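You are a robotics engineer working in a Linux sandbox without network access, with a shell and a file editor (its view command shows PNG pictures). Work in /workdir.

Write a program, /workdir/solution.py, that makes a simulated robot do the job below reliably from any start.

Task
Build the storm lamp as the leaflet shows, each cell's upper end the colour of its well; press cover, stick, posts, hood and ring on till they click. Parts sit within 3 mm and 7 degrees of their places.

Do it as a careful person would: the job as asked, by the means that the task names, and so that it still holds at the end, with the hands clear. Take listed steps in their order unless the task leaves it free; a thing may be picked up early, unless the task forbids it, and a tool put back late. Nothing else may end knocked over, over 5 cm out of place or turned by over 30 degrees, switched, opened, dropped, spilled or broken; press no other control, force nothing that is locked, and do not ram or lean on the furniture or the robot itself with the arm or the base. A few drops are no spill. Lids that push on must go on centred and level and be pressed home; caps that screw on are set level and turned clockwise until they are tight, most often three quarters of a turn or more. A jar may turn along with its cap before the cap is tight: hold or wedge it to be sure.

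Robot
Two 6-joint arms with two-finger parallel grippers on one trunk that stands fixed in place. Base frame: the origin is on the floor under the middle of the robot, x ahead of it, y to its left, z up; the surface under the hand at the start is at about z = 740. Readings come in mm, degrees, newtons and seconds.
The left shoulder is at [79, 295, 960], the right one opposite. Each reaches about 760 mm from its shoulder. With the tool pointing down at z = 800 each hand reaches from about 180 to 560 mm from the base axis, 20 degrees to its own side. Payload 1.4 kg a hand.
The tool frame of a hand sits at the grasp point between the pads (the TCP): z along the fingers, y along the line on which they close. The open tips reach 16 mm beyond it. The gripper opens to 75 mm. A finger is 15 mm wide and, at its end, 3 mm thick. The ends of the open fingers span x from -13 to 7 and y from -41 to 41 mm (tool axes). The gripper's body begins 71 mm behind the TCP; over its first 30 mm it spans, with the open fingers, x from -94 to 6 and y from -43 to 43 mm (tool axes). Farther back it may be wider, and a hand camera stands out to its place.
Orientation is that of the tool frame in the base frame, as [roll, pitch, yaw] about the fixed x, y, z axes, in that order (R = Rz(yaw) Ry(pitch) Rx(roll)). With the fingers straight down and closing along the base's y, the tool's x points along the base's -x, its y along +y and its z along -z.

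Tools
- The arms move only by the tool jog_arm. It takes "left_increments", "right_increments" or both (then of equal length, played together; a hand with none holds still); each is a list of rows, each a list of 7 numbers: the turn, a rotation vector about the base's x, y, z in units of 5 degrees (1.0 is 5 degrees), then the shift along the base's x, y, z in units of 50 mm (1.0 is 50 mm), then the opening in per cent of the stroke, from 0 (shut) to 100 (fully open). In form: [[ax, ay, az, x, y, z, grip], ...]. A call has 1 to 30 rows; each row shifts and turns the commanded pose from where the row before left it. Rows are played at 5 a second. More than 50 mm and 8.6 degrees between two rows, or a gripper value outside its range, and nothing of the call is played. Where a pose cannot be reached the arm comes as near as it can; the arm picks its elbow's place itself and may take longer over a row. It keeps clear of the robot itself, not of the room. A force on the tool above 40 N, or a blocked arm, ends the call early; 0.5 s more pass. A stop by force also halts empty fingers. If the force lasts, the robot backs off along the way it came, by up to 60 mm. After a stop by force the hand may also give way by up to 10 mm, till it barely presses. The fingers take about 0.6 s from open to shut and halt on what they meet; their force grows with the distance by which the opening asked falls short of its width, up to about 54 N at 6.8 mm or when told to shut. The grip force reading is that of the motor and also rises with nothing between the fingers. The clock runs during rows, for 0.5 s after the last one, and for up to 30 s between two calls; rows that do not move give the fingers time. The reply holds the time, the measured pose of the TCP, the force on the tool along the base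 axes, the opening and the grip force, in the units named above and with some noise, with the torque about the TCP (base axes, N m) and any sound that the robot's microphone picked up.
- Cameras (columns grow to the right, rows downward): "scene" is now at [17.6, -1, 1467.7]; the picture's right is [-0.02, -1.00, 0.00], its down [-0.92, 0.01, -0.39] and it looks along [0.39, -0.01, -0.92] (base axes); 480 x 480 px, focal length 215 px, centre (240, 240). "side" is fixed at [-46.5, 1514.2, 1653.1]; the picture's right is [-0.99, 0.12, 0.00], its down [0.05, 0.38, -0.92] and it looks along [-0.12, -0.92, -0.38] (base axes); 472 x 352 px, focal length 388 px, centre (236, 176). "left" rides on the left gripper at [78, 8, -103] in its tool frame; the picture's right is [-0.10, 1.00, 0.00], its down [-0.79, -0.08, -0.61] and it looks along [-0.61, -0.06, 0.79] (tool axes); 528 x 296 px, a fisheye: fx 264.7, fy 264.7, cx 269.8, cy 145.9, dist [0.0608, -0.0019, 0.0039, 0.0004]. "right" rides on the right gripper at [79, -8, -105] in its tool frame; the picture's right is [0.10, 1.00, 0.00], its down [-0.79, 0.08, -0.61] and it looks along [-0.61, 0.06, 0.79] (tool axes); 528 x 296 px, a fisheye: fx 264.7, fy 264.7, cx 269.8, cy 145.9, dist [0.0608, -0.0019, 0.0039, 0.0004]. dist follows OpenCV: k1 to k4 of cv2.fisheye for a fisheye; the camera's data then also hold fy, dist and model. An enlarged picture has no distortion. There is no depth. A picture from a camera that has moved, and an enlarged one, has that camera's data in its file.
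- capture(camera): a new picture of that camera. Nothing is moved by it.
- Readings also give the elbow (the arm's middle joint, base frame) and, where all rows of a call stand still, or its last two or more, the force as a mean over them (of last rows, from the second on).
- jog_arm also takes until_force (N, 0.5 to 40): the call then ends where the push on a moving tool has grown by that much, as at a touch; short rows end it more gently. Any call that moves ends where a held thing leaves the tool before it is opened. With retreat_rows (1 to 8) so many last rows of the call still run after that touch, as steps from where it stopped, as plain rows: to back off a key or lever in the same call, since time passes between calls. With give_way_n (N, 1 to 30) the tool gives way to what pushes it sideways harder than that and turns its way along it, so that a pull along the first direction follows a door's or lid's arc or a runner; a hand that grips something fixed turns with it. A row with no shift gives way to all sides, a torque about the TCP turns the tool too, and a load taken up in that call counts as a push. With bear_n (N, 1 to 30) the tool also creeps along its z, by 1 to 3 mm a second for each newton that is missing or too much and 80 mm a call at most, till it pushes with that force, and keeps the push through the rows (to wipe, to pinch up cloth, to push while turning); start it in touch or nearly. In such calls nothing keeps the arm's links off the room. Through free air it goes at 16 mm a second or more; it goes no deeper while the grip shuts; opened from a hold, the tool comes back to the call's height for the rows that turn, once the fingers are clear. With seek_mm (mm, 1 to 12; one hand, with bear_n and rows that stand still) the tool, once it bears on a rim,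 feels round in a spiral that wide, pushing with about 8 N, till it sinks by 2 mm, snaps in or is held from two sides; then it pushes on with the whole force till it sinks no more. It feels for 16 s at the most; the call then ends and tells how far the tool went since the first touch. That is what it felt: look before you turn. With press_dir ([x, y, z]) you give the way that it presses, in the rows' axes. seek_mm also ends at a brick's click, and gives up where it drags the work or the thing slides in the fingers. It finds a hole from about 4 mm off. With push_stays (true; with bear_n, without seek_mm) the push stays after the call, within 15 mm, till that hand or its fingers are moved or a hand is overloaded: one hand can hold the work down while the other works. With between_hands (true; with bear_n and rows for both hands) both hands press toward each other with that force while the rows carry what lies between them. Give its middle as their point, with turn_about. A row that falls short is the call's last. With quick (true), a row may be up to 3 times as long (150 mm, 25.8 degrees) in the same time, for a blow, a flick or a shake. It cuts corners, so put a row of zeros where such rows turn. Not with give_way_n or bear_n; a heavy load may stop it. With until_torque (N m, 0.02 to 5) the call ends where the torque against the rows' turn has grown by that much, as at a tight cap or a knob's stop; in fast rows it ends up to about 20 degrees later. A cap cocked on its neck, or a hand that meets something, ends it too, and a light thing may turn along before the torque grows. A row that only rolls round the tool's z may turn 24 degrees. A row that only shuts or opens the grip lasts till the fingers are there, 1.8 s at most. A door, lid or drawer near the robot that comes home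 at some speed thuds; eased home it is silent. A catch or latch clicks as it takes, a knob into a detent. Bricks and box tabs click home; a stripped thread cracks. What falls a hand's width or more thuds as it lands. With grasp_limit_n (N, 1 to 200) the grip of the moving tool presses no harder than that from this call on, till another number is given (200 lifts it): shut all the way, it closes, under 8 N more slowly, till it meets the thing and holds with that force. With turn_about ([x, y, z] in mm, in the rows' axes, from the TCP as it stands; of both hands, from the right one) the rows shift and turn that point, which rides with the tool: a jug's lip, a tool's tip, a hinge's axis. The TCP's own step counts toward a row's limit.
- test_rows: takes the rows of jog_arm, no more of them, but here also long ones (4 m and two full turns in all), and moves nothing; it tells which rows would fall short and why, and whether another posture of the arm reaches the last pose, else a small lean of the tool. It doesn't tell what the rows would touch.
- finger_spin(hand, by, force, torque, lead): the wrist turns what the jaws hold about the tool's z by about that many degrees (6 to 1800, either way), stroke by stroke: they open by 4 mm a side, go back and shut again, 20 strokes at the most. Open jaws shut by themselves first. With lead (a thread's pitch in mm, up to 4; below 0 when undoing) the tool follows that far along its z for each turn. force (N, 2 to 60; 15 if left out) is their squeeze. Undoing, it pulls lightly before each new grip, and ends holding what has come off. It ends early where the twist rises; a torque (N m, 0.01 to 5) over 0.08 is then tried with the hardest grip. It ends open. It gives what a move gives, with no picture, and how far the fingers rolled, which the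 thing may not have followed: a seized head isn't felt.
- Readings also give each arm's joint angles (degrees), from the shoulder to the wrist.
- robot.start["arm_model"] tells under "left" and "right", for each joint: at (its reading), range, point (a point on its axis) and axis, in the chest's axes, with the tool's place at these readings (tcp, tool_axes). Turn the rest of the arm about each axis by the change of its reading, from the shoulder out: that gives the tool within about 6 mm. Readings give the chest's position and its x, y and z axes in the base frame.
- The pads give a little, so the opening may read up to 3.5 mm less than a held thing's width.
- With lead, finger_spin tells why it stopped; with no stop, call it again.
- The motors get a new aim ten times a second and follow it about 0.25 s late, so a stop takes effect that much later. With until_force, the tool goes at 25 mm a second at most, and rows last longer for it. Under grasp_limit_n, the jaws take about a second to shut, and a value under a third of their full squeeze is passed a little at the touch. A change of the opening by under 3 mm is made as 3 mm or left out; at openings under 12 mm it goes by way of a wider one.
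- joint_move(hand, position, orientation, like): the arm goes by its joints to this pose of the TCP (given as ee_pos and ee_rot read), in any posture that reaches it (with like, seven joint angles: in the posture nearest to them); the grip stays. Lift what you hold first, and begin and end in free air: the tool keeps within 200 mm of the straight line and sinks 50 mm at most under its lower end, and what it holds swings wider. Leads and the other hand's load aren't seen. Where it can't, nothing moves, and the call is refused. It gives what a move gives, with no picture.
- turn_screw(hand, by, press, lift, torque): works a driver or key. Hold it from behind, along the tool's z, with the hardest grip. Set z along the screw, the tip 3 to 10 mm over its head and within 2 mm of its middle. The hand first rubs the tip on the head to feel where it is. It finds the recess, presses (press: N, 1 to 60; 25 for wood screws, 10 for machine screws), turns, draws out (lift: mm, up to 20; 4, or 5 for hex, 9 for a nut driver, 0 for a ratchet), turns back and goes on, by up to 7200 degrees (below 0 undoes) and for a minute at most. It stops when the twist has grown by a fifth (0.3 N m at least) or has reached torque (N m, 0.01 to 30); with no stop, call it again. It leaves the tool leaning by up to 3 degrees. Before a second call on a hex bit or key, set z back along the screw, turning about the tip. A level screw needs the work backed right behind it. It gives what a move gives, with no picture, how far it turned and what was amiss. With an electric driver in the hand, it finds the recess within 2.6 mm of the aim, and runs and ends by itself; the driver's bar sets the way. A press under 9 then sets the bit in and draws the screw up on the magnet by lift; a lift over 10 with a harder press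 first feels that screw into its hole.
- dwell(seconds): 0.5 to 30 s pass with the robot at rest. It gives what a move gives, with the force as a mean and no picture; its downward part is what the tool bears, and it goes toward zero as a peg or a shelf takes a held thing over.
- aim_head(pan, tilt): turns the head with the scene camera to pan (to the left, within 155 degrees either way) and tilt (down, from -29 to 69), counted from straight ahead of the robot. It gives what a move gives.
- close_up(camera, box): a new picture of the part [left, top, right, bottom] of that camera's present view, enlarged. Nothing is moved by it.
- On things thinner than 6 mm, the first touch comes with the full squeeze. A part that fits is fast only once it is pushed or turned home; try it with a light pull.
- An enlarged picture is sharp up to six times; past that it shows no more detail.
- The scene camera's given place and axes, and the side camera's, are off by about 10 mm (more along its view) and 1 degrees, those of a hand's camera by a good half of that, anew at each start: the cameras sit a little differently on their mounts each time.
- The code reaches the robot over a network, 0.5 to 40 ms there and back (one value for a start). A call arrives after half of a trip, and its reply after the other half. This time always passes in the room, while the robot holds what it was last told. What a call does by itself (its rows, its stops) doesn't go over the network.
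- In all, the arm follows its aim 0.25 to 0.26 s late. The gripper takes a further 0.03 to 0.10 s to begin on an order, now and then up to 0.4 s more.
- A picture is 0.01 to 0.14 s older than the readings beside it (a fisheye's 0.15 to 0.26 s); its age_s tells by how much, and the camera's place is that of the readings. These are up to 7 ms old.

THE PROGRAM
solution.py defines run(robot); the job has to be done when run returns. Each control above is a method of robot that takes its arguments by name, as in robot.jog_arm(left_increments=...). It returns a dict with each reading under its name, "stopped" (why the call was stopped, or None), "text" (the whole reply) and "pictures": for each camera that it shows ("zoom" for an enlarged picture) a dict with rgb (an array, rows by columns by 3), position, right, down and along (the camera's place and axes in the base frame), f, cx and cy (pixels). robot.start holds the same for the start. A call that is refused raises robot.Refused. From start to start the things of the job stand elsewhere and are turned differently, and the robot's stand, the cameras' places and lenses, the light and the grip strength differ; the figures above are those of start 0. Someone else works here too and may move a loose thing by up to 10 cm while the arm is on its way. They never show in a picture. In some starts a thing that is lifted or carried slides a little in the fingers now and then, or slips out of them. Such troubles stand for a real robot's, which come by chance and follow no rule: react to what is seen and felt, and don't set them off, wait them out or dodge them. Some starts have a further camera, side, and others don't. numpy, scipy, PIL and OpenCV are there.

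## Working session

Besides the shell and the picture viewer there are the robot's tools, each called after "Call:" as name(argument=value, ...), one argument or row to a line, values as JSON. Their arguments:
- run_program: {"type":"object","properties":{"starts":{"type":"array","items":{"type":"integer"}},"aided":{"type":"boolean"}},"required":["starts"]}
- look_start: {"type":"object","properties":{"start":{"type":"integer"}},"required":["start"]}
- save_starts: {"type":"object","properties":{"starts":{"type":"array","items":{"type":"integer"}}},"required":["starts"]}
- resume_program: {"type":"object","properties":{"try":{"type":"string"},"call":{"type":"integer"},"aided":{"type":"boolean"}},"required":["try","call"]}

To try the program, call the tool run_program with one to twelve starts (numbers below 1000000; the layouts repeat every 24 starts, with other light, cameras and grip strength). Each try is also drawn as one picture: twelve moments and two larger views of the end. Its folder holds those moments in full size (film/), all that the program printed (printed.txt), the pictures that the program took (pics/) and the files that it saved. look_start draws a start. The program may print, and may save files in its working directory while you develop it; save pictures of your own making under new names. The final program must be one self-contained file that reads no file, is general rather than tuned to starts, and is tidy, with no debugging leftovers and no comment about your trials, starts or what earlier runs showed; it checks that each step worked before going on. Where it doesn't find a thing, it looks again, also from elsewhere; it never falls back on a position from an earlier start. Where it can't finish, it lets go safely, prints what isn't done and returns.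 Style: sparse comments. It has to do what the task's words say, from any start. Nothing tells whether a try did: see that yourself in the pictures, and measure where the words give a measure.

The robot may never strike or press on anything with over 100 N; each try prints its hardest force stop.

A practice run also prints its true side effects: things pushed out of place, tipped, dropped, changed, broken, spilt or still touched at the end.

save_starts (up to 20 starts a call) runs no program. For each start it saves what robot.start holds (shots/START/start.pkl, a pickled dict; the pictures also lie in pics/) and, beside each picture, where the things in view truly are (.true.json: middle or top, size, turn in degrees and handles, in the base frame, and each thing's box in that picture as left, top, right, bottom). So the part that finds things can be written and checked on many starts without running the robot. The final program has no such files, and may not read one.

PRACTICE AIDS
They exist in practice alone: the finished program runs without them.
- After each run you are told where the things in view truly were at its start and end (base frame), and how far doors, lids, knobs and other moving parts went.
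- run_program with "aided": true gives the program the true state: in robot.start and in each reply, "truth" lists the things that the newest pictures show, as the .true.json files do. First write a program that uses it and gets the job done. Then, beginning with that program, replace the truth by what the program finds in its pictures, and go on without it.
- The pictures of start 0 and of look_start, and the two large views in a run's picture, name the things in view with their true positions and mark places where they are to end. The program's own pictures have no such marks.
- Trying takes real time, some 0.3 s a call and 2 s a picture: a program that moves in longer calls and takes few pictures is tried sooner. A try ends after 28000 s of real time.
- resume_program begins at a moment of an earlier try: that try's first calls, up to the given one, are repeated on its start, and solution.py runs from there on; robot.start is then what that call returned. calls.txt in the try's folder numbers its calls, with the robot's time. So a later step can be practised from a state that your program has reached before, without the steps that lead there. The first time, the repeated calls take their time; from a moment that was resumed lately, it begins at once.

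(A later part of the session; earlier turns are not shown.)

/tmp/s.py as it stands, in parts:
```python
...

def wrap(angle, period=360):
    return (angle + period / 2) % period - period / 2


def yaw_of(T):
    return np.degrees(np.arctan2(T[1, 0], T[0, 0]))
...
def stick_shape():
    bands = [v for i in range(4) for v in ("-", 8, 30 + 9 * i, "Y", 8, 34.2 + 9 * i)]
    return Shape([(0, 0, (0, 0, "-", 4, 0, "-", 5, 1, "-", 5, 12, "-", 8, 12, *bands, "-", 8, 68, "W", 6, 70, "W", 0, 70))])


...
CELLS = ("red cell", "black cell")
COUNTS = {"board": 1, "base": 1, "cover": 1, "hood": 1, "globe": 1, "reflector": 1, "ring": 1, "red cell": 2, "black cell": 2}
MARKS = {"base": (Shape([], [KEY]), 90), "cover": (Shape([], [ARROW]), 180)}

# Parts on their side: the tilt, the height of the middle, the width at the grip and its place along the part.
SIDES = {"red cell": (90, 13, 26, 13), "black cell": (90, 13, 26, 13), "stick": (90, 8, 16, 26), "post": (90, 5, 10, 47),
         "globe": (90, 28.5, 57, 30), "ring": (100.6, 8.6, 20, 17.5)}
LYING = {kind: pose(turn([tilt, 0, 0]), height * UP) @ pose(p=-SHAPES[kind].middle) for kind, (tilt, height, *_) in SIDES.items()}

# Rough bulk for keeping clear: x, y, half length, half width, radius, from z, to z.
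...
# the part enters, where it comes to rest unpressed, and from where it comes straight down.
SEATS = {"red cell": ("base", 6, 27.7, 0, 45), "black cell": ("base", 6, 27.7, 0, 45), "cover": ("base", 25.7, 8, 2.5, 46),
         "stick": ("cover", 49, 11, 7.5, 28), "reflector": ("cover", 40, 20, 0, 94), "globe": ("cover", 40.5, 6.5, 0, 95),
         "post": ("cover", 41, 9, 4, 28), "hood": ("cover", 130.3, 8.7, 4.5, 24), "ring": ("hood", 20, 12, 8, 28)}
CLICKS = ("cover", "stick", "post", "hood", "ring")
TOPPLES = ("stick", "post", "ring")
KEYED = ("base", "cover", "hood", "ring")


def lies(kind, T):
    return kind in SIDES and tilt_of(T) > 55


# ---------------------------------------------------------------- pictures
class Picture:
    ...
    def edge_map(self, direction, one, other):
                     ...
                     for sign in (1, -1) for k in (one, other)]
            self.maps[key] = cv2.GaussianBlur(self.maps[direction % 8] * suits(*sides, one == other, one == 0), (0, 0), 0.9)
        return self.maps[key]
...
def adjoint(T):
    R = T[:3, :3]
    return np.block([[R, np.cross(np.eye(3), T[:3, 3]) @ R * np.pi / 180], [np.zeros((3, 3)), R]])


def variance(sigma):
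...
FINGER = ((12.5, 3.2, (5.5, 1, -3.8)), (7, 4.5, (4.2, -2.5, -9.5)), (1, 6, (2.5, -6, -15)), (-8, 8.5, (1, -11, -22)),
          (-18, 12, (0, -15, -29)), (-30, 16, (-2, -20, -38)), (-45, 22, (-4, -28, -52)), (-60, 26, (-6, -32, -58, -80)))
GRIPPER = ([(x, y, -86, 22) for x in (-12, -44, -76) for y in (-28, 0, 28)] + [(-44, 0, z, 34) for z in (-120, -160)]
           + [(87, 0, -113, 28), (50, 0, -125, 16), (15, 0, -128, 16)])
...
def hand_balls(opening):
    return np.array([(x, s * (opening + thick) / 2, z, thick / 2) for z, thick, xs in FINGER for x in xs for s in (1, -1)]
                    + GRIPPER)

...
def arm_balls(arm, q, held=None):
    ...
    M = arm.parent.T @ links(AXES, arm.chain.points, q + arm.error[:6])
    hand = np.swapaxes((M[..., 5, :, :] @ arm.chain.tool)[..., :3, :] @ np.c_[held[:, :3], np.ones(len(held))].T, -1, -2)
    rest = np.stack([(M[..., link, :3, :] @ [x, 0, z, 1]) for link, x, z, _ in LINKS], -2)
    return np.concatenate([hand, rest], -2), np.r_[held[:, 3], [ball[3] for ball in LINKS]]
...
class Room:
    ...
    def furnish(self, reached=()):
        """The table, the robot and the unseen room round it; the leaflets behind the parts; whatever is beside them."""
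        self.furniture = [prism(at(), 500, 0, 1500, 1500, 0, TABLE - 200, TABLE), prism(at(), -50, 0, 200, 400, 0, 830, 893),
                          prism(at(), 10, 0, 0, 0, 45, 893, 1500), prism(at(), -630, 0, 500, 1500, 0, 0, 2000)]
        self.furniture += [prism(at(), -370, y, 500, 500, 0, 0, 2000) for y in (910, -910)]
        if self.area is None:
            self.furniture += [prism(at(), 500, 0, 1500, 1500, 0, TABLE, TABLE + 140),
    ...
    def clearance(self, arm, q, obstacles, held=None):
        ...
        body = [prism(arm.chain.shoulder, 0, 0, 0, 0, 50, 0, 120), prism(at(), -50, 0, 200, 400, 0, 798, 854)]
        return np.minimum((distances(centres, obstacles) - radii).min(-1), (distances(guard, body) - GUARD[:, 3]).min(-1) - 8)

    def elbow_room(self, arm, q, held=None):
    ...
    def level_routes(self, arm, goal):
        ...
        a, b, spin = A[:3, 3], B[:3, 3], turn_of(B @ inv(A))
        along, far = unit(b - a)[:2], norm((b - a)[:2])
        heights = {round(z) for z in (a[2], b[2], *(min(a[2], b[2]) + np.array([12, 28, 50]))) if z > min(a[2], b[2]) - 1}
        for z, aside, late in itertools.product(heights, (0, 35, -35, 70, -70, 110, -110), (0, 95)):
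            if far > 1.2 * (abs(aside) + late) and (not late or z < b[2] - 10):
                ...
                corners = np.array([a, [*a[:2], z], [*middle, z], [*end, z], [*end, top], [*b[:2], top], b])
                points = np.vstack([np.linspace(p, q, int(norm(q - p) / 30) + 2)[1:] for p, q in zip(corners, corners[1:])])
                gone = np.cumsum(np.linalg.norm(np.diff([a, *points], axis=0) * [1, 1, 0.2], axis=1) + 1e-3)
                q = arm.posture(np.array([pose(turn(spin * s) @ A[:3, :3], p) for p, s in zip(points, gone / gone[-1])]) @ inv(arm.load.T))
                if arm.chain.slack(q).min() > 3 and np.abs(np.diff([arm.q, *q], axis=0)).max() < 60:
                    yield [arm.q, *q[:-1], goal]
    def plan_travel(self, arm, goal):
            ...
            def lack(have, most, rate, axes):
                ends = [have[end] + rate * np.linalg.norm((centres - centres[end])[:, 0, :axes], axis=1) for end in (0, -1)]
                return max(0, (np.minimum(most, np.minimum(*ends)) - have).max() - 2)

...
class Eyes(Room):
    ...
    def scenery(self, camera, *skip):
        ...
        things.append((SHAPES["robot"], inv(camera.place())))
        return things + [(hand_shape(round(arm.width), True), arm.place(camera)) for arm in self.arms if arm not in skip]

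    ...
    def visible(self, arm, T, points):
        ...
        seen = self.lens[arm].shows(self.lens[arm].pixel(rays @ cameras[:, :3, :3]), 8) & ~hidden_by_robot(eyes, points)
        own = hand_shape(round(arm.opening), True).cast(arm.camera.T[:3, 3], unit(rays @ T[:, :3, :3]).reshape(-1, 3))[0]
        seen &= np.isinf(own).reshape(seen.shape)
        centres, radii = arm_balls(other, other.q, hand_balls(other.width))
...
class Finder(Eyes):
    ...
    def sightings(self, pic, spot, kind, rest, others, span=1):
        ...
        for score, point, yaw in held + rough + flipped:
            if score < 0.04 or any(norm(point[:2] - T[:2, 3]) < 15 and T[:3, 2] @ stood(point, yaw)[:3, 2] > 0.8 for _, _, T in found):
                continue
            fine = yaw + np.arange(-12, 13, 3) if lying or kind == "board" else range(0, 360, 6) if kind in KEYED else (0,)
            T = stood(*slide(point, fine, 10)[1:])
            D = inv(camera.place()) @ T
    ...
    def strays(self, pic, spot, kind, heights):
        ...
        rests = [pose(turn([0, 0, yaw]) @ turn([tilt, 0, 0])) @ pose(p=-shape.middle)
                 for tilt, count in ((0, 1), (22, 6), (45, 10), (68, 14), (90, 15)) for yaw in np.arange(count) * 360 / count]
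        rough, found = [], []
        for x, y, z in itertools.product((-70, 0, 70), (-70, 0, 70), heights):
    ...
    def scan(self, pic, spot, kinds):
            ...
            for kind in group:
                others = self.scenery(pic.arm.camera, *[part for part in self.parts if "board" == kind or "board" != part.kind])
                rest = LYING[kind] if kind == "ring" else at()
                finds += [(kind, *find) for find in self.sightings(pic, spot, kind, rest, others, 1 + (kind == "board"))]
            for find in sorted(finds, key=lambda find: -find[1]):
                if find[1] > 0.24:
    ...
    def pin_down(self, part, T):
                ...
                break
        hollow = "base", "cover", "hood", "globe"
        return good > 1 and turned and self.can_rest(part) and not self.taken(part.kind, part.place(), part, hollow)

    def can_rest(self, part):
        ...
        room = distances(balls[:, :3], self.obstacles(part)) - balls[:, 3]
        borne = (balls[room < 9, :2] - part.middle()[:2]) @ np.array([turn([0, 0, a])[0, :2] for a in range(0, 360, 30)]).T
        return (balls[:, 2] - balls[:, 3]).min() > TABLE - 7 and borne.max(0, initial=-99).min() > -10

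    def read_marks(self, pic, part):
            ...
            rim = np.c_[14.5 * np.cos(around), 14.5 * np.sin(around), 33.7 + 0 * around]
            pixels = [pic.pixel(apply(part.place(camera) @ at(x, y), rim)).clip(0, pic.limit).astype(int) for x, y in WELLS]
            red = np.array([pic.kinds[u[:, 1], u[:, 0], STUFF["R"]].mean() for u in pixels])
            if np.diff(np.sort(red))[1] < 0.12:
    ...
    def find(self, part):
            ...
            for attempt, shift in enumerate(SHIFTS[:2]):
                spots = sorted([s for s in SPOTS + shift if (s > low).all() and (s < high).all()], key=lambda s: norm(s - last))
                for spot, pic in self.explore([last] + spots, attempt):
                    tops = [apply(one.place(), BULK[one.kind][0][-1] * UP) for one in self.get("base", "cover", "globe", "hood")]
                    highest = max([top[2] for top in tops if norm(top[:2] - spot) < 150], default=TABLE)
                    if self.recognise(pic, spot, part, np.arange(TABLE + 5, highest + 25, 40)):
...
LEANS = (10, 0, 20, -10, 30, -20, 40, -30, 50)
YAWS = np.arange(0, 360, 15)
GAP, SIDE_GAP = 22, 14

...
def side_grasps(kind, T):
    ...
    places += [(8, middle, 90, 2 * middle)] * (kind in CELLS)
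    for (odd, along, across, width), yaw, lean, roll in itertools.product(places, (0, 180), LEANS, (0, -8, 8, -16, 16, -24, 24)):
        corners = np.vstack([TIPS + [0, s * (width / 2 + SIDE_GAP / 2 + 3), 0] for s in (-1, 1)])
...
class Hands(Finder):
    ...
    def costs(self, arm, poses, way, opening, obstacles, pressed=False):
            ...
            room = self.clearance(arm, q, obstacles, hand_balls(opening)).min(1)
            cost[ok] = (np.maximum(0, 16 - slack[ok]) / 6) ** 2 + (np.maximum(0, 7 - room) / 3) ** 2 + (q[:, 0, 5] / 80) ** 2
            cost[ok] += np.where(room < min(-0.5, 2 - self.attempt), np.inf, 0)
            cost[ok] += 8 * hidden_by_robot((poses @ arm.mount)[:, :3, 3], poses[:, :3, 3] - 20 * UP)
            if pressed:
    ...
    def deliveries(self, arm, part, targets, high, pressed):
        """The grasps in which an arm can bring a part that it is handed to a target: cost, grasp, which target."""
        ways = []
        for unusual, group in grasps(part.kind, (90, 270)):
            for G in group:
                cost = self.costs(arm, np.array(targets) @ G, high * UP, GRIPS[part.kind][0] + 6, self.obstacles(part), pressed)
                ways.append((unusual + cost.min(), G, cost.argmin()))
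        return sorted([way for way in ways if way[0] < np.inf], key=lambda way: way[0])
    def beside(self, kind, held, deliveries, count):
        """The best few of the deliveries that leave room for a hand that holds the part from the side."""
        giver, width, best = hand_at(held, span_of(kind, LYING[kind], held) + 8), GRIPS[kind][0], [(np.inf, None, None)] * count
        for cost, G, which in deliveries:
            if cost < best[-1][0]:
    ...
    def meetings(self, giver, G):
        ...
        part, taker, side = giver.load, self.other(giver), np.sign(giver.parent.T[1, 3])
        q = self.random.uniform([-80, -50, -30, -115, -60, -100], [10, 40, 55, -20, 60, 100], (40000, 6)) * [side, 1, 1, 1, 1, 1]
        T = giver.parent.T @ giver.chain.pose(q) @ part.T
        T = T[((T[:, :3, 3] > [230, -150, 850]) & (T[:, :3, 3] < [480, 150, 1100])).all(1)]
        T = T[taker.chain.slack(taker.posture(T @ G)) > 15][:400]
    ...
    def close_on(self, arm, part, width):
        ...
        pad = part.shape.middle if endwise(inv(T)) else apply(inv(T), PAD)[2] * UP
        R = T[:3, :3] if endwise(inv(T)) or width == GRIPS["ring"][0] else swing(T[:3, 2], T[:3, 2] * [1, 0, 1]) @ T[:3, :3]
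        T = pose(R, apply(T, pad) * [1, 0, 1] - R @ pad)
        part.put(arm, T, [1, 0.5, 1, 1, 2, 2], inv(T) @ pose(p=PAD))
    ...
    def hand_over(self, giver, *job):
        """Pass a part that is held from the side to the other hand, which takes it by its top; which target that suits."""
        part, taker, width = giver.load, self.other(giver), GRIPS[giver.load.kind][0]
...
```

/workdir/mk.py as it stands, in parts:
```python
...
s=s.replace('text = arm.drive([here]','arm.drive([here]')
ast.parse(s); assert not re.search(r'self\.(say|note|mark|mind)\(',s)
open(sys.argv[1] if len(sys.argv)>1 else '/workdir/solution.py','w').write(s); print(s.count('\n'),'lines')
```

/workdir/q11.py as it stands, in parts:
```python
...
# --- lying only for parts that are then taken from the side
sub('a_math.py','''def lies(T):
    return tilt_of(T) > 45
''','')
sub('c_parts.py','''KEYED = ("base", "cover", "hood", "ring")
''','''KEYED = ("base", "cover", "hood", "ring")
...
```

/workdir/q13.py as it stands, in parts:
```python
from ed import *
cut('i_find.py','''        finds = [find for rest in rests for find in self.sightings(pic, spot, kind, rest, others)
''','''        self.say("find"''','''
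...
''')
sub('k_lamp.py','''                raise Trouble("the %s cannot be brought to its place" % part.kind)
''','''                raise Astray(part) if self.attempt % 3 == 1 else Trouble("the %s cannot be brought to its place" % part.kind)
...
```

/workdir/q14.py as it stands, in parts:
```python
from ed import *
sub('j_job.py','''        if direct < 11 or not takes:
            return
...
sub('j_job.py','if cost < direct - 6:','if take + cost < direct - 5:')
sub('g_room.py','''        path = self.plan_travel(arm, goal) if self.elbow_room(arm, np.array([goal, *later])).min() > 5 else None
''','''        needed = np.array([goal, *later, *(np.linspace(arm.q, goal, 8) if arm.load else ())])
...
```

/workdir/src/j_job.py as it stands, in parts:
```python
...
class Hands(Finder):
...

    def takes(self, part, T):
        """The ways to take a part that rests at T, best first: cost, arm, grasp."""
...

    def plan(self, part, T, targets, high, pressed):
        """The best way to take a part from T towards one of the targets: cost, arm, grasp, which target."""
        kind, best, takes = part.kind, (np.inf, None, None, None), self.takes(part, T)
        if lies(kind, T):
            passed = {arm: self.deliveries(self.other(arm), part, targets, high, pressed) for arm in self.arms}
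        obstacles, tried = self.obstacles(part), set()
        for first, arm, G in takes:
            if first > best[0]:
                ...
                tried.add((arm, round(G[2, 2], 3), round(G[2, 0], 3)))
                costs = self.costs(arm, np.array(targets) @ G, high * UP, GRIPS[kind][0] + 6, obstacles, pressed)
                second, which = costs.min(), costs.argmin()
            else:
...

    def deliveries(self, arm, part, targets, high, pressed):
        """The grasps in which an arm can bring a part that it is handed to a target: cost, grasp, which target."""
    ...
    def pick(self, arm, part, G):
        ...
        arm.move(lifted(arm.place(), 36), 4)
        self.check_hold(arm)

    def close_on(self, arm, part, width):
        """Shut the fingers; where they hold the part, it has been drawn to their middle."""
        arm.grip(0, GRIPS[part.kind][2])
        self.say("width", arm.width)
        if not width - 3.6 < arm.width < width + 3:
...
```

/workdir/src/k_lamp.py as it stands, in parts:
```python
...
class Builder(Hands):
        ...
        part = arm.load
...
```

```bash
cd /workdir && cp -r src src_bak9 && python - <<'E'
from ed import *
sub('a_math.py','''def wrap(angle, period=360):
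    return (angle + period / 2) % period - period / 2


''','')
sub('c_parts.py','''    return Shape([(0, 0, (0, 0, "-", 4, 0, "-", 5, 1, "-", 5, 12, "-", 8, 12, *bands, "-", 8, 68, "W", 6, 70, "W", 0, 70))])''',
'''    return Shape([(0, 0, (0, 0, "-", 4, 0, "-", 5, 1, "-", 5, 12, "-", 8, 12, *bands,
                          "-", 8, 68, "W", 6, 70, "W", 0, 70))])''')
sub('c_parts.py','''"reflector": 1, "ring": 1, "red cell": 2, "black cell": 2}''','''"reflector": 1, "ring": 1,
          "red cell": 2, "black cell": 2}''')
sub('c_parts.py','''"stick": (90, 8, 16, 26), "post": (90, 5, 10, 47),
         "globe"''','''"stick": (90, 8, 16, 26),
         "post": (90, 5, 10, 47), "globe"''')
sub('c_parts.py','''pose(p=-SHAPES[kind].middle) for kind, (tilt''','''pose(p=-SHAPES[kind].middle)
         for kind, (tilt''')
cut('c_parts.py','SEATS = {','CLICKS =','''SEATS = {
    "red cell": ("base", 6, 27.7, 0, 45),
    "black cell": ("base", 6, 27.7, 0, 45),
    "cover": ("base", 25.7, 8, 2.5, 46),
    "stick": ("cover", 49, 11, 7.5, 28),
    "reflector": ("cover", 40, 20, 0, 94),
    "globe": ("cover", 40.5, 6.5, 0, 95),
    "post": ("cover", 41, 9, 4, 28),
    "hood": ("cover", 130.3, 8.7, 4.5, 24),
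    "ring": ("hood", 20, 12, 8, 28),
}
''')
sub('d_vision.py','''            self.maps[key] = cv2.GaussianBlur(self.maps[direction % 8] * suits(*sides, one == other, one == 0), (0, 0), 0.9)''',
'''            worth = self.maps[direction % 8] * suits(*sides, one == other, one == 0)
            self.maps[key] = cv2.GaussianBlur(worth, (0, 0), 0.9)''')
sub('g_room.py','''(-45, 22, (-4, -28, -52)), (-60, 26,''','''(-45, 22, (-4, -28, -52)),
          (-60, 26,''')
sub('g_room.py','''    return np.array([(x, s * (opening + thick) / 2, z, thick / 2) for z, thick, xs in FINGER for x in xs for s in (1, -1)]
                    + GRIPPER)''','''    fingers = [(x, s * (opening + thick) / 2, z, thick / 2) for z, thick, xs in FINGER for x in xs for s in (1, -1)]
    return np.array(fingers + GRIPPER)''')
sub('g_room.py','''    hand = np.swapaxes((M[..., 5, :, :] @ arm.chain.tool)[..., :3, :] @ np.c_[held[:, :3], np.ones(len(held))].T, -1, -2)
''','''    tool = M[..., 5, :, :] @ arm.chain.tool
    hand = np.swapaxes(tool[..., :3, :] @ np.c_[held[:, :3], np.ones(len(held))].T, -1, -2)
''')
sub('g_room.py','''TABLE - 200, TABLE), prism(at(), -50, 0, 200, 400, 0, 830, 893),
                          prism(at(), 10, 0, 0, 0, 45, 893, 1500), prism(at(), -630, 0, 500, 1500, 0, 0, 2000)]''','''TABLE - 200, TABLE),
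                          prism(at(), -50, 0, 200, 400, 0, 830, 893),
                          prism(at(), 10, 0, 0, 0, 45, 893, 1500),
                          prism(at(), -630, 0, 500, 1500, 0, 0, 2000)]''')
sub('g_room.py','''        return np.minimum((distances(centres, obstacles) - radii).min(-1), (distances(guard, body) - GUARD[:, 3]).min(-1) - 8)''',
'''        return np.minimum((distances(centres, obstacles) - radii).min(-1),
                          (distances(guard, body) - GUARD[:, 3]).min(-1) - 8)''')
sub('g_room.py','''        along, far = unit(b - a)[:2], norm((b - a)[:2])
        heights = {round(z) for z in (a[2], b[2], *(min(a[2], b[2]) + np.array([12, 28, 50]))) if z > min(a[2], b[2]) - 1}
''','''        along, far = unit(b - a)[:2], norm((b - a)[:2])
        heights = {round(z) for z in (a[2], b[2], *(min(a[2], b[2]) + np.array([12, 28, 50])))}
''')
sub('g_room.py','''                points = np.vstack([np.linspace(p, q, int(norm(q - p) / 30) + 2)[1:] for p, q in zip(corners, corners[1:])])
''','''                points = np.vstack([np.linspace(p, q, int(norm(q - p) / 30) + 2)[1:]
                                    for p, q in zip(corners, corners[1:])])
''')
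sub('g_room.py','''                q = arm.posture(np.array([pose(turn(spin * s) @ A[:3, :3], p) for p, s in zip(points, gone / gone[-1])]) @ inv(arm.load.T))
''','''                poses = np.array([pose(turn(spin * s) @ A[:3, :3], p) for p, s in zip(points, gone / gone[-1])])
                q = arm.posture(poses @ inv(arm.load.T))
''')
sub('g_room.py','''[:, 0, :axes], axis=1) for end in (0, -1)]''','''[:, 0, :axes], axis=1)
                        for end in (0, -1)]''')
sub('h_eyes.py','''        return things + [(hand_shape(round(arm.width), True), arm.place(camera)) for arm in self.arms if arm not in skip]''',
'''        hands = [(hand_shape(round(arm.width), True), arm.place(camera)) for arm in self.arms if arm not in skip]
        return things + hands''')
sub('h_eyes.py','''        own = hand_shape(round(arm.opening), True).cast(arm.camera.T[:3, 3], unit(rays @ T[:, :3, :3]).reshape(-1, 3))[0]
        seen &= np.isinf(own).reshape(seen.shape)''','''        hand = hand_shape(round(arm.opening), True)
        depth, _ = hand.cast(arm.camera.T[:3, 3], unit(rays @ T[:, :3, :3]).reshape(-1, 3))
        seen &= np.isinf(depth).reshape(seen.shape)''')
sub('i_find.py','''            if score < 0.04 or any(norm(point[:2] - T[:2, 3]) < 15 and T[:3, 2] @ stood(point, yaw)[:3, 2] > 0.8 for _, _, T in found):
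                continue
            fine = yaw + np.arange(-12, 13, 3) if lying or kind == "board" else range(0, 360, 6) if kind in KEYED else (0,)
''','''            axis = stood(point, yaw)[:3, 2]
            if score < 0.04 or any(norm(point[:2] - T[:2, 3]) < 15 and T[:3, 2] @ axis > 0.8 for _, _, T in found):
                continue
            if lying or kind == "board":
                fine = yaw + np.arange(-12, 13, 3)
            else:
                fine = range(0, 360, 6) if kind in KEYED else (0,)
''')
sub('i_find.py','''(68, 14), (90, 15)) for yaw in''','''(68, 14), (90, 15))
                 for yaw in''')
sub('i_find.py','''                others = self.scenery(pic.arm.camera, *[part for part in self.parts if "board" == kind or "board" != part.kind])
                rest = LYING[kind] if kind == "ring" else at()
                finds += [(kind, *find) for find in self.sightings(pic, spot, kind, rest, others, 1 + (kind == "board"))]
''','''                unsure = [part for part in self.parts if kind == "board" or part.kind != "board"]
                rest, span = LYING[kind] if kind == "ring" else at(), 2 if kind == "board" else 1
                others = self.scenery(pic.arm.camera, *unsure)
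                finds += [(kind, *find) for find in self.sightings(pic, spot, kind, rest, others, span)]
''')
sub('i_find.py','''        borne = (balls[room < 9, :2] - part.middle()[:2]) @ np.array([turn([0, 0, a])[0, :2] for a in range(0, 360, 30)]).T
''','''        sides = np.array([turn([0, 0, a])[0, :2] for a in range(0, 360, 30)])
        borne = (balls[room < 9, :2] - part.middle()[:2]) @ sides.T
''')
sub('i_find.py','''.clip(0, pic.limit).astype(int) for x, y in WELLS]''','''.clip(0, pic.limit).astype(int)
                      for x, y in WELLS]''')
sub('i_find.py','''                spots = sorted([s for s in SPOTS + shift if (s > low).all() and (s < high).all()], key=lambda s: norm(s - last))
''','''                spots = [spot for spot in SPOTS + shift if (spot > low).all() and (spot < high).all()]
                spots.sort(key=lambda spot: norm(spot - last))
''')
sub('i_find.py','''                    tops = [apply(one.place(), BULK[one.kind][0][-1] * UP) for one in self.get("base", "cover", "globe", "hood")]
''','''                    tops = [apply(one.place(), BULK[one.kind][0][-1] * UP) for one in self.get(*BROAD)]
''')
sub('i_find.py','''        hollow = "base", "cover", "hood", "globe"
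        return good > 1 and turned and self.can_rest(part) and not self.taken(part.kind, part.place(), part, hollow)''','''        return good > 1 and turned and self.can_rest(part) and not self.taken(part.kind, part.place(), part, BROAD)''')
sub('k_lamp.py','''        broad = [part for part in lamp if part.kind in ("base", "cover", "globe", "hood")]
        top = max(broad, key=lambda part: part.middle()[2])
''','''        top = max((part for part in lamp if part.kind in BROAD), key=lambda part: part.middle()[2])
''')
sub('c_parts.py','''KEYED = ("base", "cover", "hood", "ring")
''','''KEYED = ("base", "cover", "hood", "ring")
BROAD = ("base", "cover", "globe", "hood")
''')
sub('j_job.py','''    for (odd, along, across, width), yaw, lean, roll in itertools.product(places, (0, 180), LEANS, (0, -8, 8, -16, 16, -24, 24)):''',
'''    for (odd, along, across, width), yaw, lean, roll in itertools.product(places, (0, 180), LEANS, ROLLS):''')
sub('j_job.py','''YAWS = np.arange(0, 360, 15)
''','''ROLLS = (0, -8, 8, -16, 16, -24, 24)
YAWS = np.arange(0, 360, 15)
''')
sub('j_job.py','''(np.maximum(0, 7 - room) / 3) ** 2 + (q[:, 0, 5] / 80) ** 2
''','''(np.maximum(0, 7 - room) / 3) ** 2
            cost[ok] += (q[:, 0, 5] / 80) ** 2
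''')
sub('j_job.py','''        ways = []
        for unusual, group in grasps(part.kind, (90, 270)):
            for G in group:
                cost = self.costs(arm, np.array(targets) @ G, high * UP, GRIPS[part.kind][0] + 6, self.obstacles(part), pressed)
''','''        ways, obstacles = [], self.obstacles(part)
        for unusual, group in grasps(part.kind, (90, 270)):
            for G in group:
                cost = self.costs(arm, np.array(targets) @ G, high * UP, GRIPS[part.kind][0] + 6, obstacles, pressed)
''')
sub('j_job.py','''        giver, width, best = hand_at(held, span_of(kind, LYING[kind], held) + 8), GRIPS[kind][0], [(np.inf, None, None)] * count
''','''        giver = hand_at(held, span_of(kind, LYING[kind], held) + 8)
        width, best = GRIPS[kind][0], [(np.inf, None, None)] * count
''')
sub('j_job.py','''(40000, 6)) * [side, 1, 1, 1, 1, 1]
''','''(40000, 6))
        q[:, 0] *= side
''')
sub('j_job.py','''        R = T[:3, :3] if endwise(inv(T)) or width == GRIPS["ring"][0] else swing(T[:3, 2], T[:3, 2] * [1, 0, 1]) @ T[:3, :3]
''','''        R = T[:3, :3]
        if not endwise(inv(T)) and width != GRIPS["ring"][0]:
            R = swing(T[:3, 2], T[:3, 2] * [1, 0, 1]) @ R
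''')
sub('j_job.py','''"""Pass a part that is held from the side to the other hand, which takes it by its top; which target that suits."""''',
'''"""Pass a part held from the side to the other hand, which takes its top; returns the target that suits."""''')
sub('k_lamp.py','''            if arm is None:
                raise Astray(part) if self.attempt % 3 == 1 else Trouble("the %s cannot be brought to its place" % part.kind)
''','''            if arm is None and self.attempt % 3 == 1:
                raise Astray(part)
            if arm is None:
                raise Trouble("the %s cannot be brought to its place" % part.kind)
''')
sub('k_lamp.py','''            part = arm.load
            if part and (part.seat is None or self.attempt % (4 if part.kind in TOPPLES and not part.sideways else 2) == 0):
                self.put_back(arm)
''','''            if arm.load is not None:
                patience = 4 if arm.load.kind in TOPPLES and not arm.load.sideways else 2
                if arm.load.seat is None or self.attempt % patience == 0:
                    self.put_back(arm)
''')
sub('./mk.py','''ast.parse(s);''','''s=s.replace('for cost, T, G, which in sorted','for _, T, G, which in sorted').replace('cost, arm, G, which = self.plan','_, arm, G, which = self.plan')
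s=re.sub(r'(?m)^ *self\\.force = .*\\n','',s)
ast.parse(s);''')
E
python mk.py /tmp/s.py && python lint.py /tmp/s.py; grep -n "wrap(" *.py | head; (python t4.py 0 5 9 > /tmp/a.txt 2>&1 & python t4.py 14 17 23 > /tmp/b.txt 2>&1; wait); cat /tmp/a.txt /tmp/b.txt
```

```text
2290 lines
unused def run 2282
unused const _
long []
blank runs [] trailing []
d5.py:14:            dy=wrap(yaw_of(p.T)-yaw_of(T)-90*(k=='board'),180 if k=='hood' else 360)
fallback_039.py:75:def wrap(angle, period=360):
fallback_039.py:2112:                    spin = wrap(yaw_of(S) - yaw_of(T), 90 if top.kind == "base" else 180)
0 [273.   5.] |RELAY 16>4 |cov 6l10 |rin 3l13 |pas 5r10 34s
5 [502. -60.] |pos 7l40 |rin 4l10 |pas 8r30 16s
9 [311.  -8.] |bla 14r20 |rin 2r10 |pas 5l20 23s
14 [490. -60.] |RELAY inf>6 |pos 7l40 |rin 4l21 |pas 7r30 21s
17 [543. -42.] |RELAY 12>10 |sti 8l40 |pos 8r40 |pos 6l30 |RELAY 12>10 |rin 12l31 |pas 14r33 24s
23 [535. -53.] |RELAY 14>11 |sti 8l40 |pos 7r40 |RELAY 14>11 |rin 14l16 |pas 12r33 27s
```

```bash
cd /workdir && cat > solution.py <<'E'
import sys; sys.path.insert(0,'/workdir')
from devlib import *
def run(robot):
    seed=int(abs(robot.start['left_ee_pos'][0]*10+robot.start['right_ee_pos'][1]*70))
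    if seed%2:
        shifts({0:'board',1:'lamp',3:'part',4:'lamp',5:'board',7:'part',8:'lamp',10:'lamp',11:'part'},seed)
        return go(robot)
    def no(*a): raise Trouble('test')
    J.put_back=no; J.line_up=no
    go(robot)
E
```

```text
(no output)
```

Call:
run_program(
  starts=[14,7],
  aided=true,
)

```text
start 14: the program ran to its end; ended at 1362 s after 760 calls; force stops 0; side effects: none; picture: runs/041_start14/film.png
truly, at the start (base frame, mm): lamp base middle [489.0, -60.0, 757.0], turned -90.0 degrees; lamp cell middle [327.0, -82.0, 765.0], turned -88.0 degrees; lamp cell middle [407.0, -18.0, 765.0], turned -154.0 degrees; lamp cell middle [343.0, 76.0, 770.0], turned 97.0 degrees; lamp cell middle [407.0, 84.0, 770.0], turned 97.0 degrees; reflector middle [451.0, -371.0, 753.0], turned -169.0 degrees; clear globe middle [575.0, -335.0, 784.0], turned -87.0 degrees; cell cover middle [386.0, -227.0, 770.0], turned -123.0 degrees; light stick middle [531.0, 181.0, 781.0], turned -83.0 degrees; guard post middle [466.0, 173.0, 798.0], turned -83.0 degrees; guard post middle [477.0, 93.0, 798.0], turned -83.0 degrees; lamp hood middle [540.0, -195.0, 756.0], turned -40.0 degrees; carrying ring middle [582.0, -48.0, 748.0], turned 88.0 degrees; lamp parts board middle [437.0, 129.0, 749.0], turned -83.0 degrees; cross divider middle [360.0, 435.0, 782.0], turned -90.0 degrees; cross divider middle [412.0, 435.0, 782.0], turned -90.0 degrees
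truly, at the end (base frame, mm): lamp base middle [513.0, -111.0, 757.0], turned -67.0 degrees; lamp cell middle [538.0, -120.0, 771.0], turned -66.0 degrees; lamp cell middle [489.0, -101.0, 771.0], turned -146.0 degrees; lamp cell middle [503.0, -135.0, 771.0], turned 89.0 degrees; lamp cell middle [523.0, -87.0, 771.0], turned 74.0 degrees; reflector middle [513.0, -111.0, 819.0], turned -101.0 degrees; clear globe middle [513.0, -111.0, 851.0], turned -8.0 degrees; cell cover middle [513.0, -111.0, 796.0], turned -68.0 degrees; light stick middle [513.0, -111.0, 850.0], turned -91.0 degrees; guard post middle [466.0, 173.0, 798.0], turned -83.0 degrees; guard post middle [552.0, -12.0, 745.0], turned 149.0 degrees; lamp hood middle [542.0, -200.0, 756.0], turned -41.0 degrees; carrying ring middle [403.0, -117.0, 748.0], turned -161.0 degrees; cross divider middle [360.0, 435.0, 782.0], turned -90.0 degrees; cross divider middle [412.0, 435.0, 782.0], turned -90.0 degrees; cross divider middle [464.0, 435.0, 782.0], turned -90.0 degrees
FAILED 755 the post is not home: the post is not where it should be
troubles: ['98 TROUBLE the black cell is not where it should be', "181 TROUBLE out of the right arm's reach", "182 TROUBLE out of the right arm's reach", '216 TROUBLE the base is not where it should be', '326 TROUBLE the red cell is not where it should be', "396 TROUBLE out of the right arm's reach"]

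start 7: the program ran to its end; ended at 562 s after 295 calls; force stops 0; side effects: none; picture: runs/041_start7/film.png
truly, at the start (base frame, mm): lamp base middle [427.0, -65.0, 757.0], turned -92.0 degrees; lamp cell middle [469.0, 272.0, 765.0], turned -24.0 degrees; lamp cell middle [342.0, -102.0, 765.0], turned 79.0 degrees; lamp cell middle [236.0, 51.0, 770.0], turned 91.0 degrees; lamp cell middle [301.0, 52.0, 770.0], turned 91.0 degrees; reflector middle [298.0, -356.0, 753.0], turned -171.0 degrees; clear globe middle [408.0, -347.0, 784.0], turned 159.0 degrees; cell cover middle [293.0, -203.0, 770.0], turned -134.0 degrees; light stick middle [435.0, 133.0, 781.0], turned -89.0 degrees; guard post middle [370.0, 132.0, 798.0], turned -89.0 degrees; guard post middle [371.0, 52.0, 798.0], turned -89.0 degrees; lamp hood middle [440.0, -195.0, 756.0], turned -40.0 degrees; carrying ring middle [360.0, 246.0, 748.0], turned 167.0 degrees; lamp parts board middle [335.0, 92.0, 749.0], turned -89.0 degrees; storm lamp leaflet middle [624.0, -48.0, 873.0], turned -90.0 degrees; cross divider middle [260.0, 435.0, 782.0], turned -90.0 degrees
truly, at the end (base frame, mm): lamp base middle [427.0, -65.0, 757.0], turned -92.0 degrees; lamp cell middle [469.0, 272.0, 765.0], turned -24.0 degrees; lamp cell middle [342.0, -102.0, 765.0], turned 79.0 degrees; lamp cell middle [236.0, 51.0, 770.0], turned 91.0 degrees; lamp cell middle [455.0, -52.0, 792.0], turned 60.0 degrees; reflector middle [298.0, -356.0, 753.0], turned -171.0 degrees; clear globe middle [408.0, -347.0, 784.0], turned 159.0 degrees; cell cover middle [293.0, -203.0, 770.0], turned -134.0 degrees; light stick middle [435.0, 133.0, 781.0], turned -89.0 degrees; guard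 post middle [370.0, 132.0, 798.0], turned -89.0 degrees; guard post middle [371.0, 52.0, 798.0], turned -89.0 degrees; lamp hood middle [440.0, -195.0, 756.0], turned -40.0 degrees; carrying ring middle [360.0, 246.0, 748.0], turned 167.0 degrees; cross divider middle [364.0, 435.0, 782.0], turned -90.0 degrees; short mould wall middle [420.0, 435.0, 771.0], turned -90.0 degrees; cross divider middle [312.0, 435.0, 782.0], turned -90.0 degrees
FAILED 270 the black cell is not home: test
troubles: ['234 TROUBLE test', '241 TROUBLE test', '243 TROUBLE test', '252 TROUBLE test', '254 TROUBLE test', '261 TROUBLE test']
```

```bash
cd /workdir && grep -n "=====\|TROUBLE\|INJECT\|plan \|relay\|STOP\|TRUTH" runs/041_start14/log.txt | cut -c1-150 | tail -48; awk '/===== s8/,0' runs/041_start14/log.txt | cut -c1-130 | head -70
```

```text
111:181 TROUBLE out of the right arm's reach
112:182 TROUBLE out of the right arm's reach
115:195 plan black cell 0.92 right 20.04
129:216 TROUBLE the base is not where it should be
191:264 ===== s2 t=112
192:264 plan red cell 1.26 right 20.07
275:320 ===== s3 t=122
276:320 INJECT shift red cell [-55.4 -52.2   0. ] 39.08
277:320 plan red cell 1.21 right 19.99
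281:326 TROUBLE the red cell is not where it should be
286:333 plan red cell 1.28 right 20.07
377:385 ===== s4 t=134
378:385 plan cover 0.94 right 19.97
388:396 INJECT shift base [12.5 69.6  0. ] 1.58
389:396 TROUBLE out of the right arm's reach
390:398 TROUBLE out of the right arm's reach
393:412 plan cover 4.00 right 30.00
410:434 TROUBLE the base is not where it should be
463:490 ===== s5 t=155
464:490 INJECT shift board [ 26.9 -75.    0. ] 7.65
465:490 plan stick 7.60 left 40.01
468:494 TROUBLE the stick is not where it should be
477:510 plan stick 7.74 left 39.66
512:554 STOP stopped in row 6 (left hand): the arm was blocked; the commanded pose is now the measured one
514:555 STOP heard: snap | stopped in row 9 (left hand): the arm was blocked; the commanded pose is now the measured one
527:562 ===== s6 t=166
528:562 plan reflector 1.30 right 29.97
583:611 ===== s7 t=176
584:611 INJECT shift globe [-82.7  30.1   0. ] -14.06
585:611 plan globe 1.31 right 30.05
588:615 TROUBLE the globe is not where it should be
593:623 plan globe 1.55 right 29.89
651:673 ===== s8 t=186
652:673 plan post 6.51 right 40.04
658:691 INJECT shift cover [-15.   82.6   0. ] 12.44
666:701 TROUBLE the cover is not where it should be
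671:714 TROUBLE out of the right arm's reach
672:715 TROUBLE out of the right arm's reach
673:715 TROUBLE out of the right arm's reach
675:729 TRUTH guard post [502.0, 18.0, 746.0] 91
676:730 TRUTH guard post [552.0, -12.0, 745.0] 90
678:731 TROUBLE the post is not where it should be
689:753 plan post inf None None
690:753 TROUBLE the post cannot be brought to its place
691:754 plan post inf None None
692:754 TROUBLE the post cannot be brought to its place
693:755 plan post inf None None
694:755 TROUBLE the post is not where it should be
673 ===== s8 t=186
673 plan post 6.51 right 40.04
    679 r post score 0.40 n 145 sur 1 [ 1.9 -3.2  1.3  0.7 -0.7 -0.1]
    684 r post score 0.36 n 183 sur 12 [-4.4  2.8  0.9  0.2  0.1  0.2]
    687 r post score 0.38 n 185 sur 1 [-0.9 -1.6 -0.2 -0.   0.  -0. ]
689 width 8.50
    691 r post score 0.40 n 208 sur 0 [ 0.3 -0.6 -0.1  0.1 -0.9  0.3]
691 INJECT shift cover [-15.   82.6   0. ] 12.44
696 view 48 1.80
    699 r post score 0.29 n 208 sur 0 [-2.1 -1.4  0.1 -0.8  1.2  0.1]
    700 r cover score 0.03 n 273 sur -1 [-0.4  6.7  4.4  0.9 -0.2  0.3]
    700 r post score 0.28 n 152 sur 0 [ 0.  -0.  -0.  -0.2  0.2  0. ]
    701 l cover score 0.08 n 325 sur -1 [ 6.6 -3.5  1.6 -0.1 -0.3  0.3]
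    701 l post score 0.50 n 68 sur 2 [-1.  -1.6  0.5  0.3 -0.7 -0.1]
701   off [-1.3 -2.9 29.9 -0.8  0.1 -0.1] [6.9 2.  1.4]
701 TROUBLE the cover is not where it should be
705 view 147 1.33
708 view 147 1.25
711 view 139 1.23
    714 l globe score 0.52 n 64 sur 0 [ 0.1  3.3  0.7 -0.1 -0.2 -0.1]
714 TROUBLE out of the right arm's reach
715 TROUBLE out of the right arm's reach
715 TROUBLE out of the right arm's reach
    723 r post score 0.40 n 203 sur 0 [ 2.3  1.6 -0.1  0.9 -1.2 -0.2]
729 TRUTH guard post [502.0, 18.0, 746.0] 91
730 TRUTH guard post [552.0, -12.0, 745.0] 90
    731 r post score 0.05 n 126 sur -1 [  9.1 -12.9   5.3   1.5   3.3  -0.4]
731 TROUBLE the post is not where it should be
734 view 138 1.19
737 find board [441.1 127.7] 0.48
737 view 109 1.61
740 inspect board [np.float64(0.46)] board
740 view 140 1.25
743 find post [480.1  93.1] 0.41
745 view 98 1.40
748 inspect post [np.float64(0.26), np.float64(0.22)] post
750 view 149 1.47
753 inspect post [np.float64(0.39), np.float64(0.38)] post
753 plan post inf None None
753 TROUBLE the post cannot be brought to its place
754 plan post inf None None
754 TROUBLE the post cannot be brought to its place
755 plan post inf None None
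755 TROUBLE the post is not where it should be
```

```bash
cd /workdir && grep -H "left the tool" runs/0*/log.txt | grep -v "runs/03[134]_\|runs/032_" | cut -c1-120; grep -l "left the tool" runs/0*/printed.txt | head; ls runs | wc -l; for f in runs/029_*/log.txt runs/03[57]_*/log.txt; do echo "$f $(grep TROUBLE $f | cut -c1-60 | tr '\n' ';')"; done | grep TROUBLE
```

```text
runs/029_start17/log.txt:92 STOP stopped in row 6 (right hand): the held thing left the tool; the commanded pose is now 
runs/036_start12/log.txt:172 STOP stopped in row 8 (right hand): the held thing left the tool; the commanded pose is now
runs/037_start5/log.txt:95 STOP stopped in row 10 (right hand): the held thing left the tool; the commanded pose is now 
runs/038_start14/log.txt:933 STOP heard: thud | stopped in row 2 (left hand): the held thing left the tool; the commande
105
runs/029_start13/log.txt 726 TROUBLE the ring sits badly in the fingers;
runs/029_start17/log.txt 92 TROUBLE the black cell is not where it should be;
runs/035_start48/log.txt 94 TROUBLE the ring is not where it should be;
runs/035_start49/log.txt 411 TROUBLE the globe is not where it should be;
runs/035_start57/log.txt 125 TROUBLE the black cell is not where it should be;
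runs/035_start58/log.txt 194 TROUBLE the right arm was stopped;206 TROUBLE the right arm was stopped;
runs/037_start10/log.txt 459 TROUBLE the globe is not where it should be;
runs/037_start5/log.txt 95 TROUBLE the black cell is not where it should be;
```

```bash
cd /workdir && ls runs/041_start14/pics | tail -12; cat runs/041_start14/printed.txt | tail -3; cat st.py | head -30
```

```text
788_zoom.json
788_zoom.png
794_zoom.json
794_zoom.png
797_zoom.json
797_zoom.png
801_zoom.json
801_zoom.png
806_zoom.json
806_zoom.png
811_zoom.json
811_zoom.png
FAILED 755 the post is not home: the post is not where it should be
troubles: ['98 TROUBLE the black cell is not where it should be', "181 TROUBLE out of the right arm's reach", "182 TROUBLE out of the right arm's reach", '216 TROUBLE the base is not where it should be', '326 TROUBLE the red cell is not where it should be', "396 TROUBLE out of the right arm's reach"]
# per step: calls, stuck events, troubles
import sys,re,glob
for d in sorted(sum([glob.glob('/workdir/runs/%s'%a) for a in sys.argv[1:]],[])):
    o=[]; last=0; cur='survey'; ev=''; n=0
    for l in open(d+'/log.txt'):
        m=re.match(r'(\d+) (.*)',l)
        if not m: continue
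        n,t=int(m.group(1)),m.group(2)
        if t.startswith('====='): o.append('%s:%d%s'%(cur,n-last,ev)); last=n; cur=t.split()[1]; ev=''
        elif t.startswith('stuck'): ev+='s'
        elif t.startswith('TROUBLE'): ev+='T'
        elif t.startswith('STOP'): ev+='!'
        elif t.startswith('left at') : ev+='.' 
    print(d.split('/')[-1],' '.join(o),'%s:%d%s'%(cur,n-last,ev))
```

```bash
cd /workdir && python mont.py pics/a.png 3 0.8 runs/041_start14/pics/{794,797,801,806,811}_zoom.png runs/041_start14/ov/0731.jpg
```

```text
(no output)
```

View /workdir/pics/a.png

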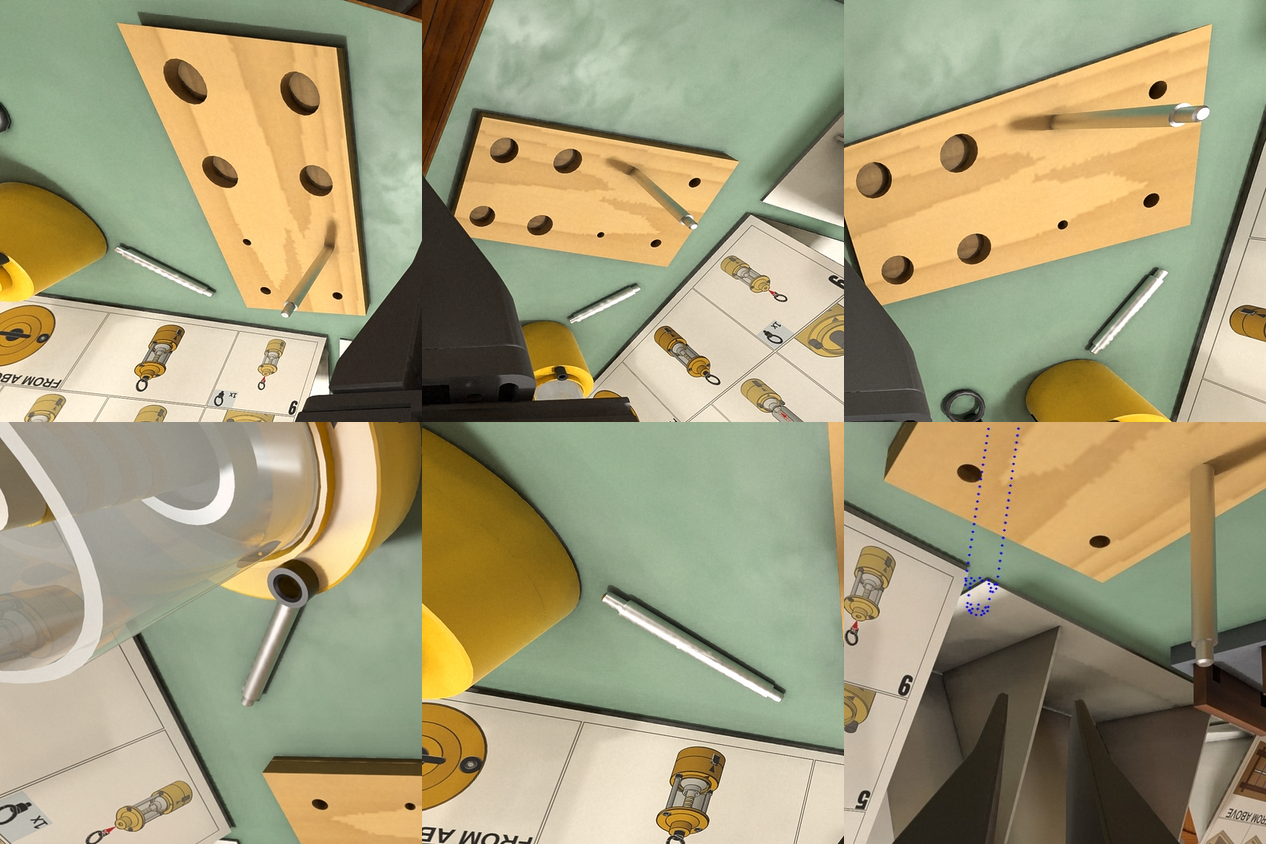

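```bash
cd /workdir && python - <<'E'
from ed import *
sub('j_job.py','''        self.check_hold(arm)
        arm.move(aim(18), 4)
''','''        self.check_hold(arm)
        if self.over_board(T[:3, 3]):
            self.look(arm, T[:3, 3], 110, *self.get("board"))
            T = pose(T[:3, :3], min(self.sockets(part.kind), key=lambda p: norm(p - T[:3, 3]), default=T[:3, 3]))
        arm.move(aim(18), 4)
''')
sub('k_lamp.py','''        if part.sideways:
            part.seat = seats[self.hand_over(part.parent, *job)]
''','''        elif not part.sideways:
            costs = self.carrying(part.parent, part, inv(part.T), *job)
            part.seat = seats[costs.argmin()] if costs.min() < np.inf else part.seat
        if part.sideways:
            part.seat = seats[self.hand_over(part.parent, *job)]
''')
sub('j_job.py','''    def takes(self, part, T):''','''    def carrying(self, arm, part, G, targets, high, pressed):
        """How awkward it is to bring a part in the grasp G down onto each target."""
        opening = GRIPS[part.kind][0] + 6
        return self.costs(arm, np.array(targets) @ G, high * UP, opening, self.obstacles(part), pressed)

    def takes(self, part, T):''')
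sub('j_job.py','''    def plan(self, part, T, targets, high, pressed):''','''    def plan(self, part, T, *job):''')
sub('j_job.py','''self.deliveries(self.other(arm), part, targets, high, pressed) for arm in self.arms}
        obstacles, tried = self.obstacles(part), set()
''','''self.deliveries(self.other(arm), part, *job) for arm in self.arms}
        tried = set()
''')
sub('j_job.py','''                costs = self.costs(arm, np.array(targets) @ G, high * UP, GRIPS[kind][0] + 6, obstacles, pressed)
''','''                costs = self.carrying(arm, part, G, *job)
''')
sub('j_job.py','''    def deliveries(self, arm, part, targets, high, pressed):''','''    def deliveries(self, arm, part, *job):''')
sub('j_job.py','''        ways, obstacles = [], self.obstacles(part)
        for unusual, group in grasps(part.kind, (90, 270)):
            for G in group:
                cost = self.costs(arm, np.array(targets) @ G, high * UP, GRIPS[part.kind][0] + 6, obstacles, pressed)
''','''        ways = []
        for unusual, group in grasps(part.kind, (90, 270)):
            for G in group:
                cost = self.carrying(arm, part, G, *job)
''')
sub('j_job.py','''"""The best way to take a part from T towards one of the targets: cost, arm, grasp, which target."""''','''"""The best way to take a part from T towards one of the job's targets: cost, arm, grasp, which target."""''')
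E
sed -n '/    def bring/,/    def agreement/p' src/k_lamp.py; (python t4.py 0 5 > /tmp/a.txt 2>&1 & python t4.py 14 23 > /tmp/b.txt 2>&1; wait); cat /tmp/a.txt /tmp/b.txt; ls runs/035_start5[03]/ck_s[58]*; cat > solution.py <<'E'
import sys; sys.path.insert(0,'/workdir')
from devlib import *
def run(robot):
    up=J.line_up
    def no(j,arm,*a,**k):
        if arm.load.kind in('post','stick') and j.attempt<4 and len(j.todo) in(7,4): raise Trouble('test')
        return up(j,arm,*a,**k)
    J.line_up=no
    go(robot)
E
```

```text
    def bring(self, part, seats):
        """Take a part up, unless it is in hand, and put it into one of its seats."""
        if part.kind not in KEYED:
            seats = [seat @ at(yaw=yaw) for seat in seats for yaw in YAWS]
        job = [self.host(part).place() @ seat for seat in seats], SEATS[part.kind][4], part.kind in CLICKS
        part.clicked = part.pushed = False
        if part.parent is None:
            if part.kind not in TOPPLES or lies(part.kind, part.place()):
                self.relay(part, lambda T: self.plan(part, T, *job)[0])
            cost, arm, G, which = self.plan(part, part.place(), *job)
            self.say("plan", part.kind, cost, arm and arm.side, arm and np.degrees(np.arccos(-(part.place() @ G)[2, 2])))
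            if arm is None and self.attempt % 3 == 1:
                raise Astray(part)
            if arm is None:
                raise Trouble("the %s cannot be brought to its place" % part.kind)
            part.seat = seats[which]
            self.pick(arm, part, G)
        elif not part.sideways:
            costs = self.carrying(part.parent, part, inv(part.T), *job)
            part.seat = seats[costs.argmin()] if costs.min() < np.inf else part.seat
        if part.sideways:
            part.seat = seats[self.hand_over(part.parent, *job)]
        arm = part.parent
        self.put_in(arm)
        return arm

    def agreement(self, pic, yaw):
0 [273.   5.] |RELAY 16>4 |cov 6l10 |rin 3l13 |pas 5r10 34s
5 [502. -60.] |pos 7l40 |rin 4l10 |pas 8r30 15s
14 [490. -60.] |RELAY inf>6 |pos 7l40 |rin 4l21 |pas 7r30 21s
23 [535. -53.] |RELAY 14>11 |sti 8l40 |pos 7r40 |RELAY 14>11 |rin 14l16 |pas 12r33 29s
runs/035_start50/ck_s5_359.pkl
runs/035_start50/ck_s8_500.pkl
runs/035_start53/ck_s5_444.pkl
runs/035_start53/ck_s8_614.pkl
```

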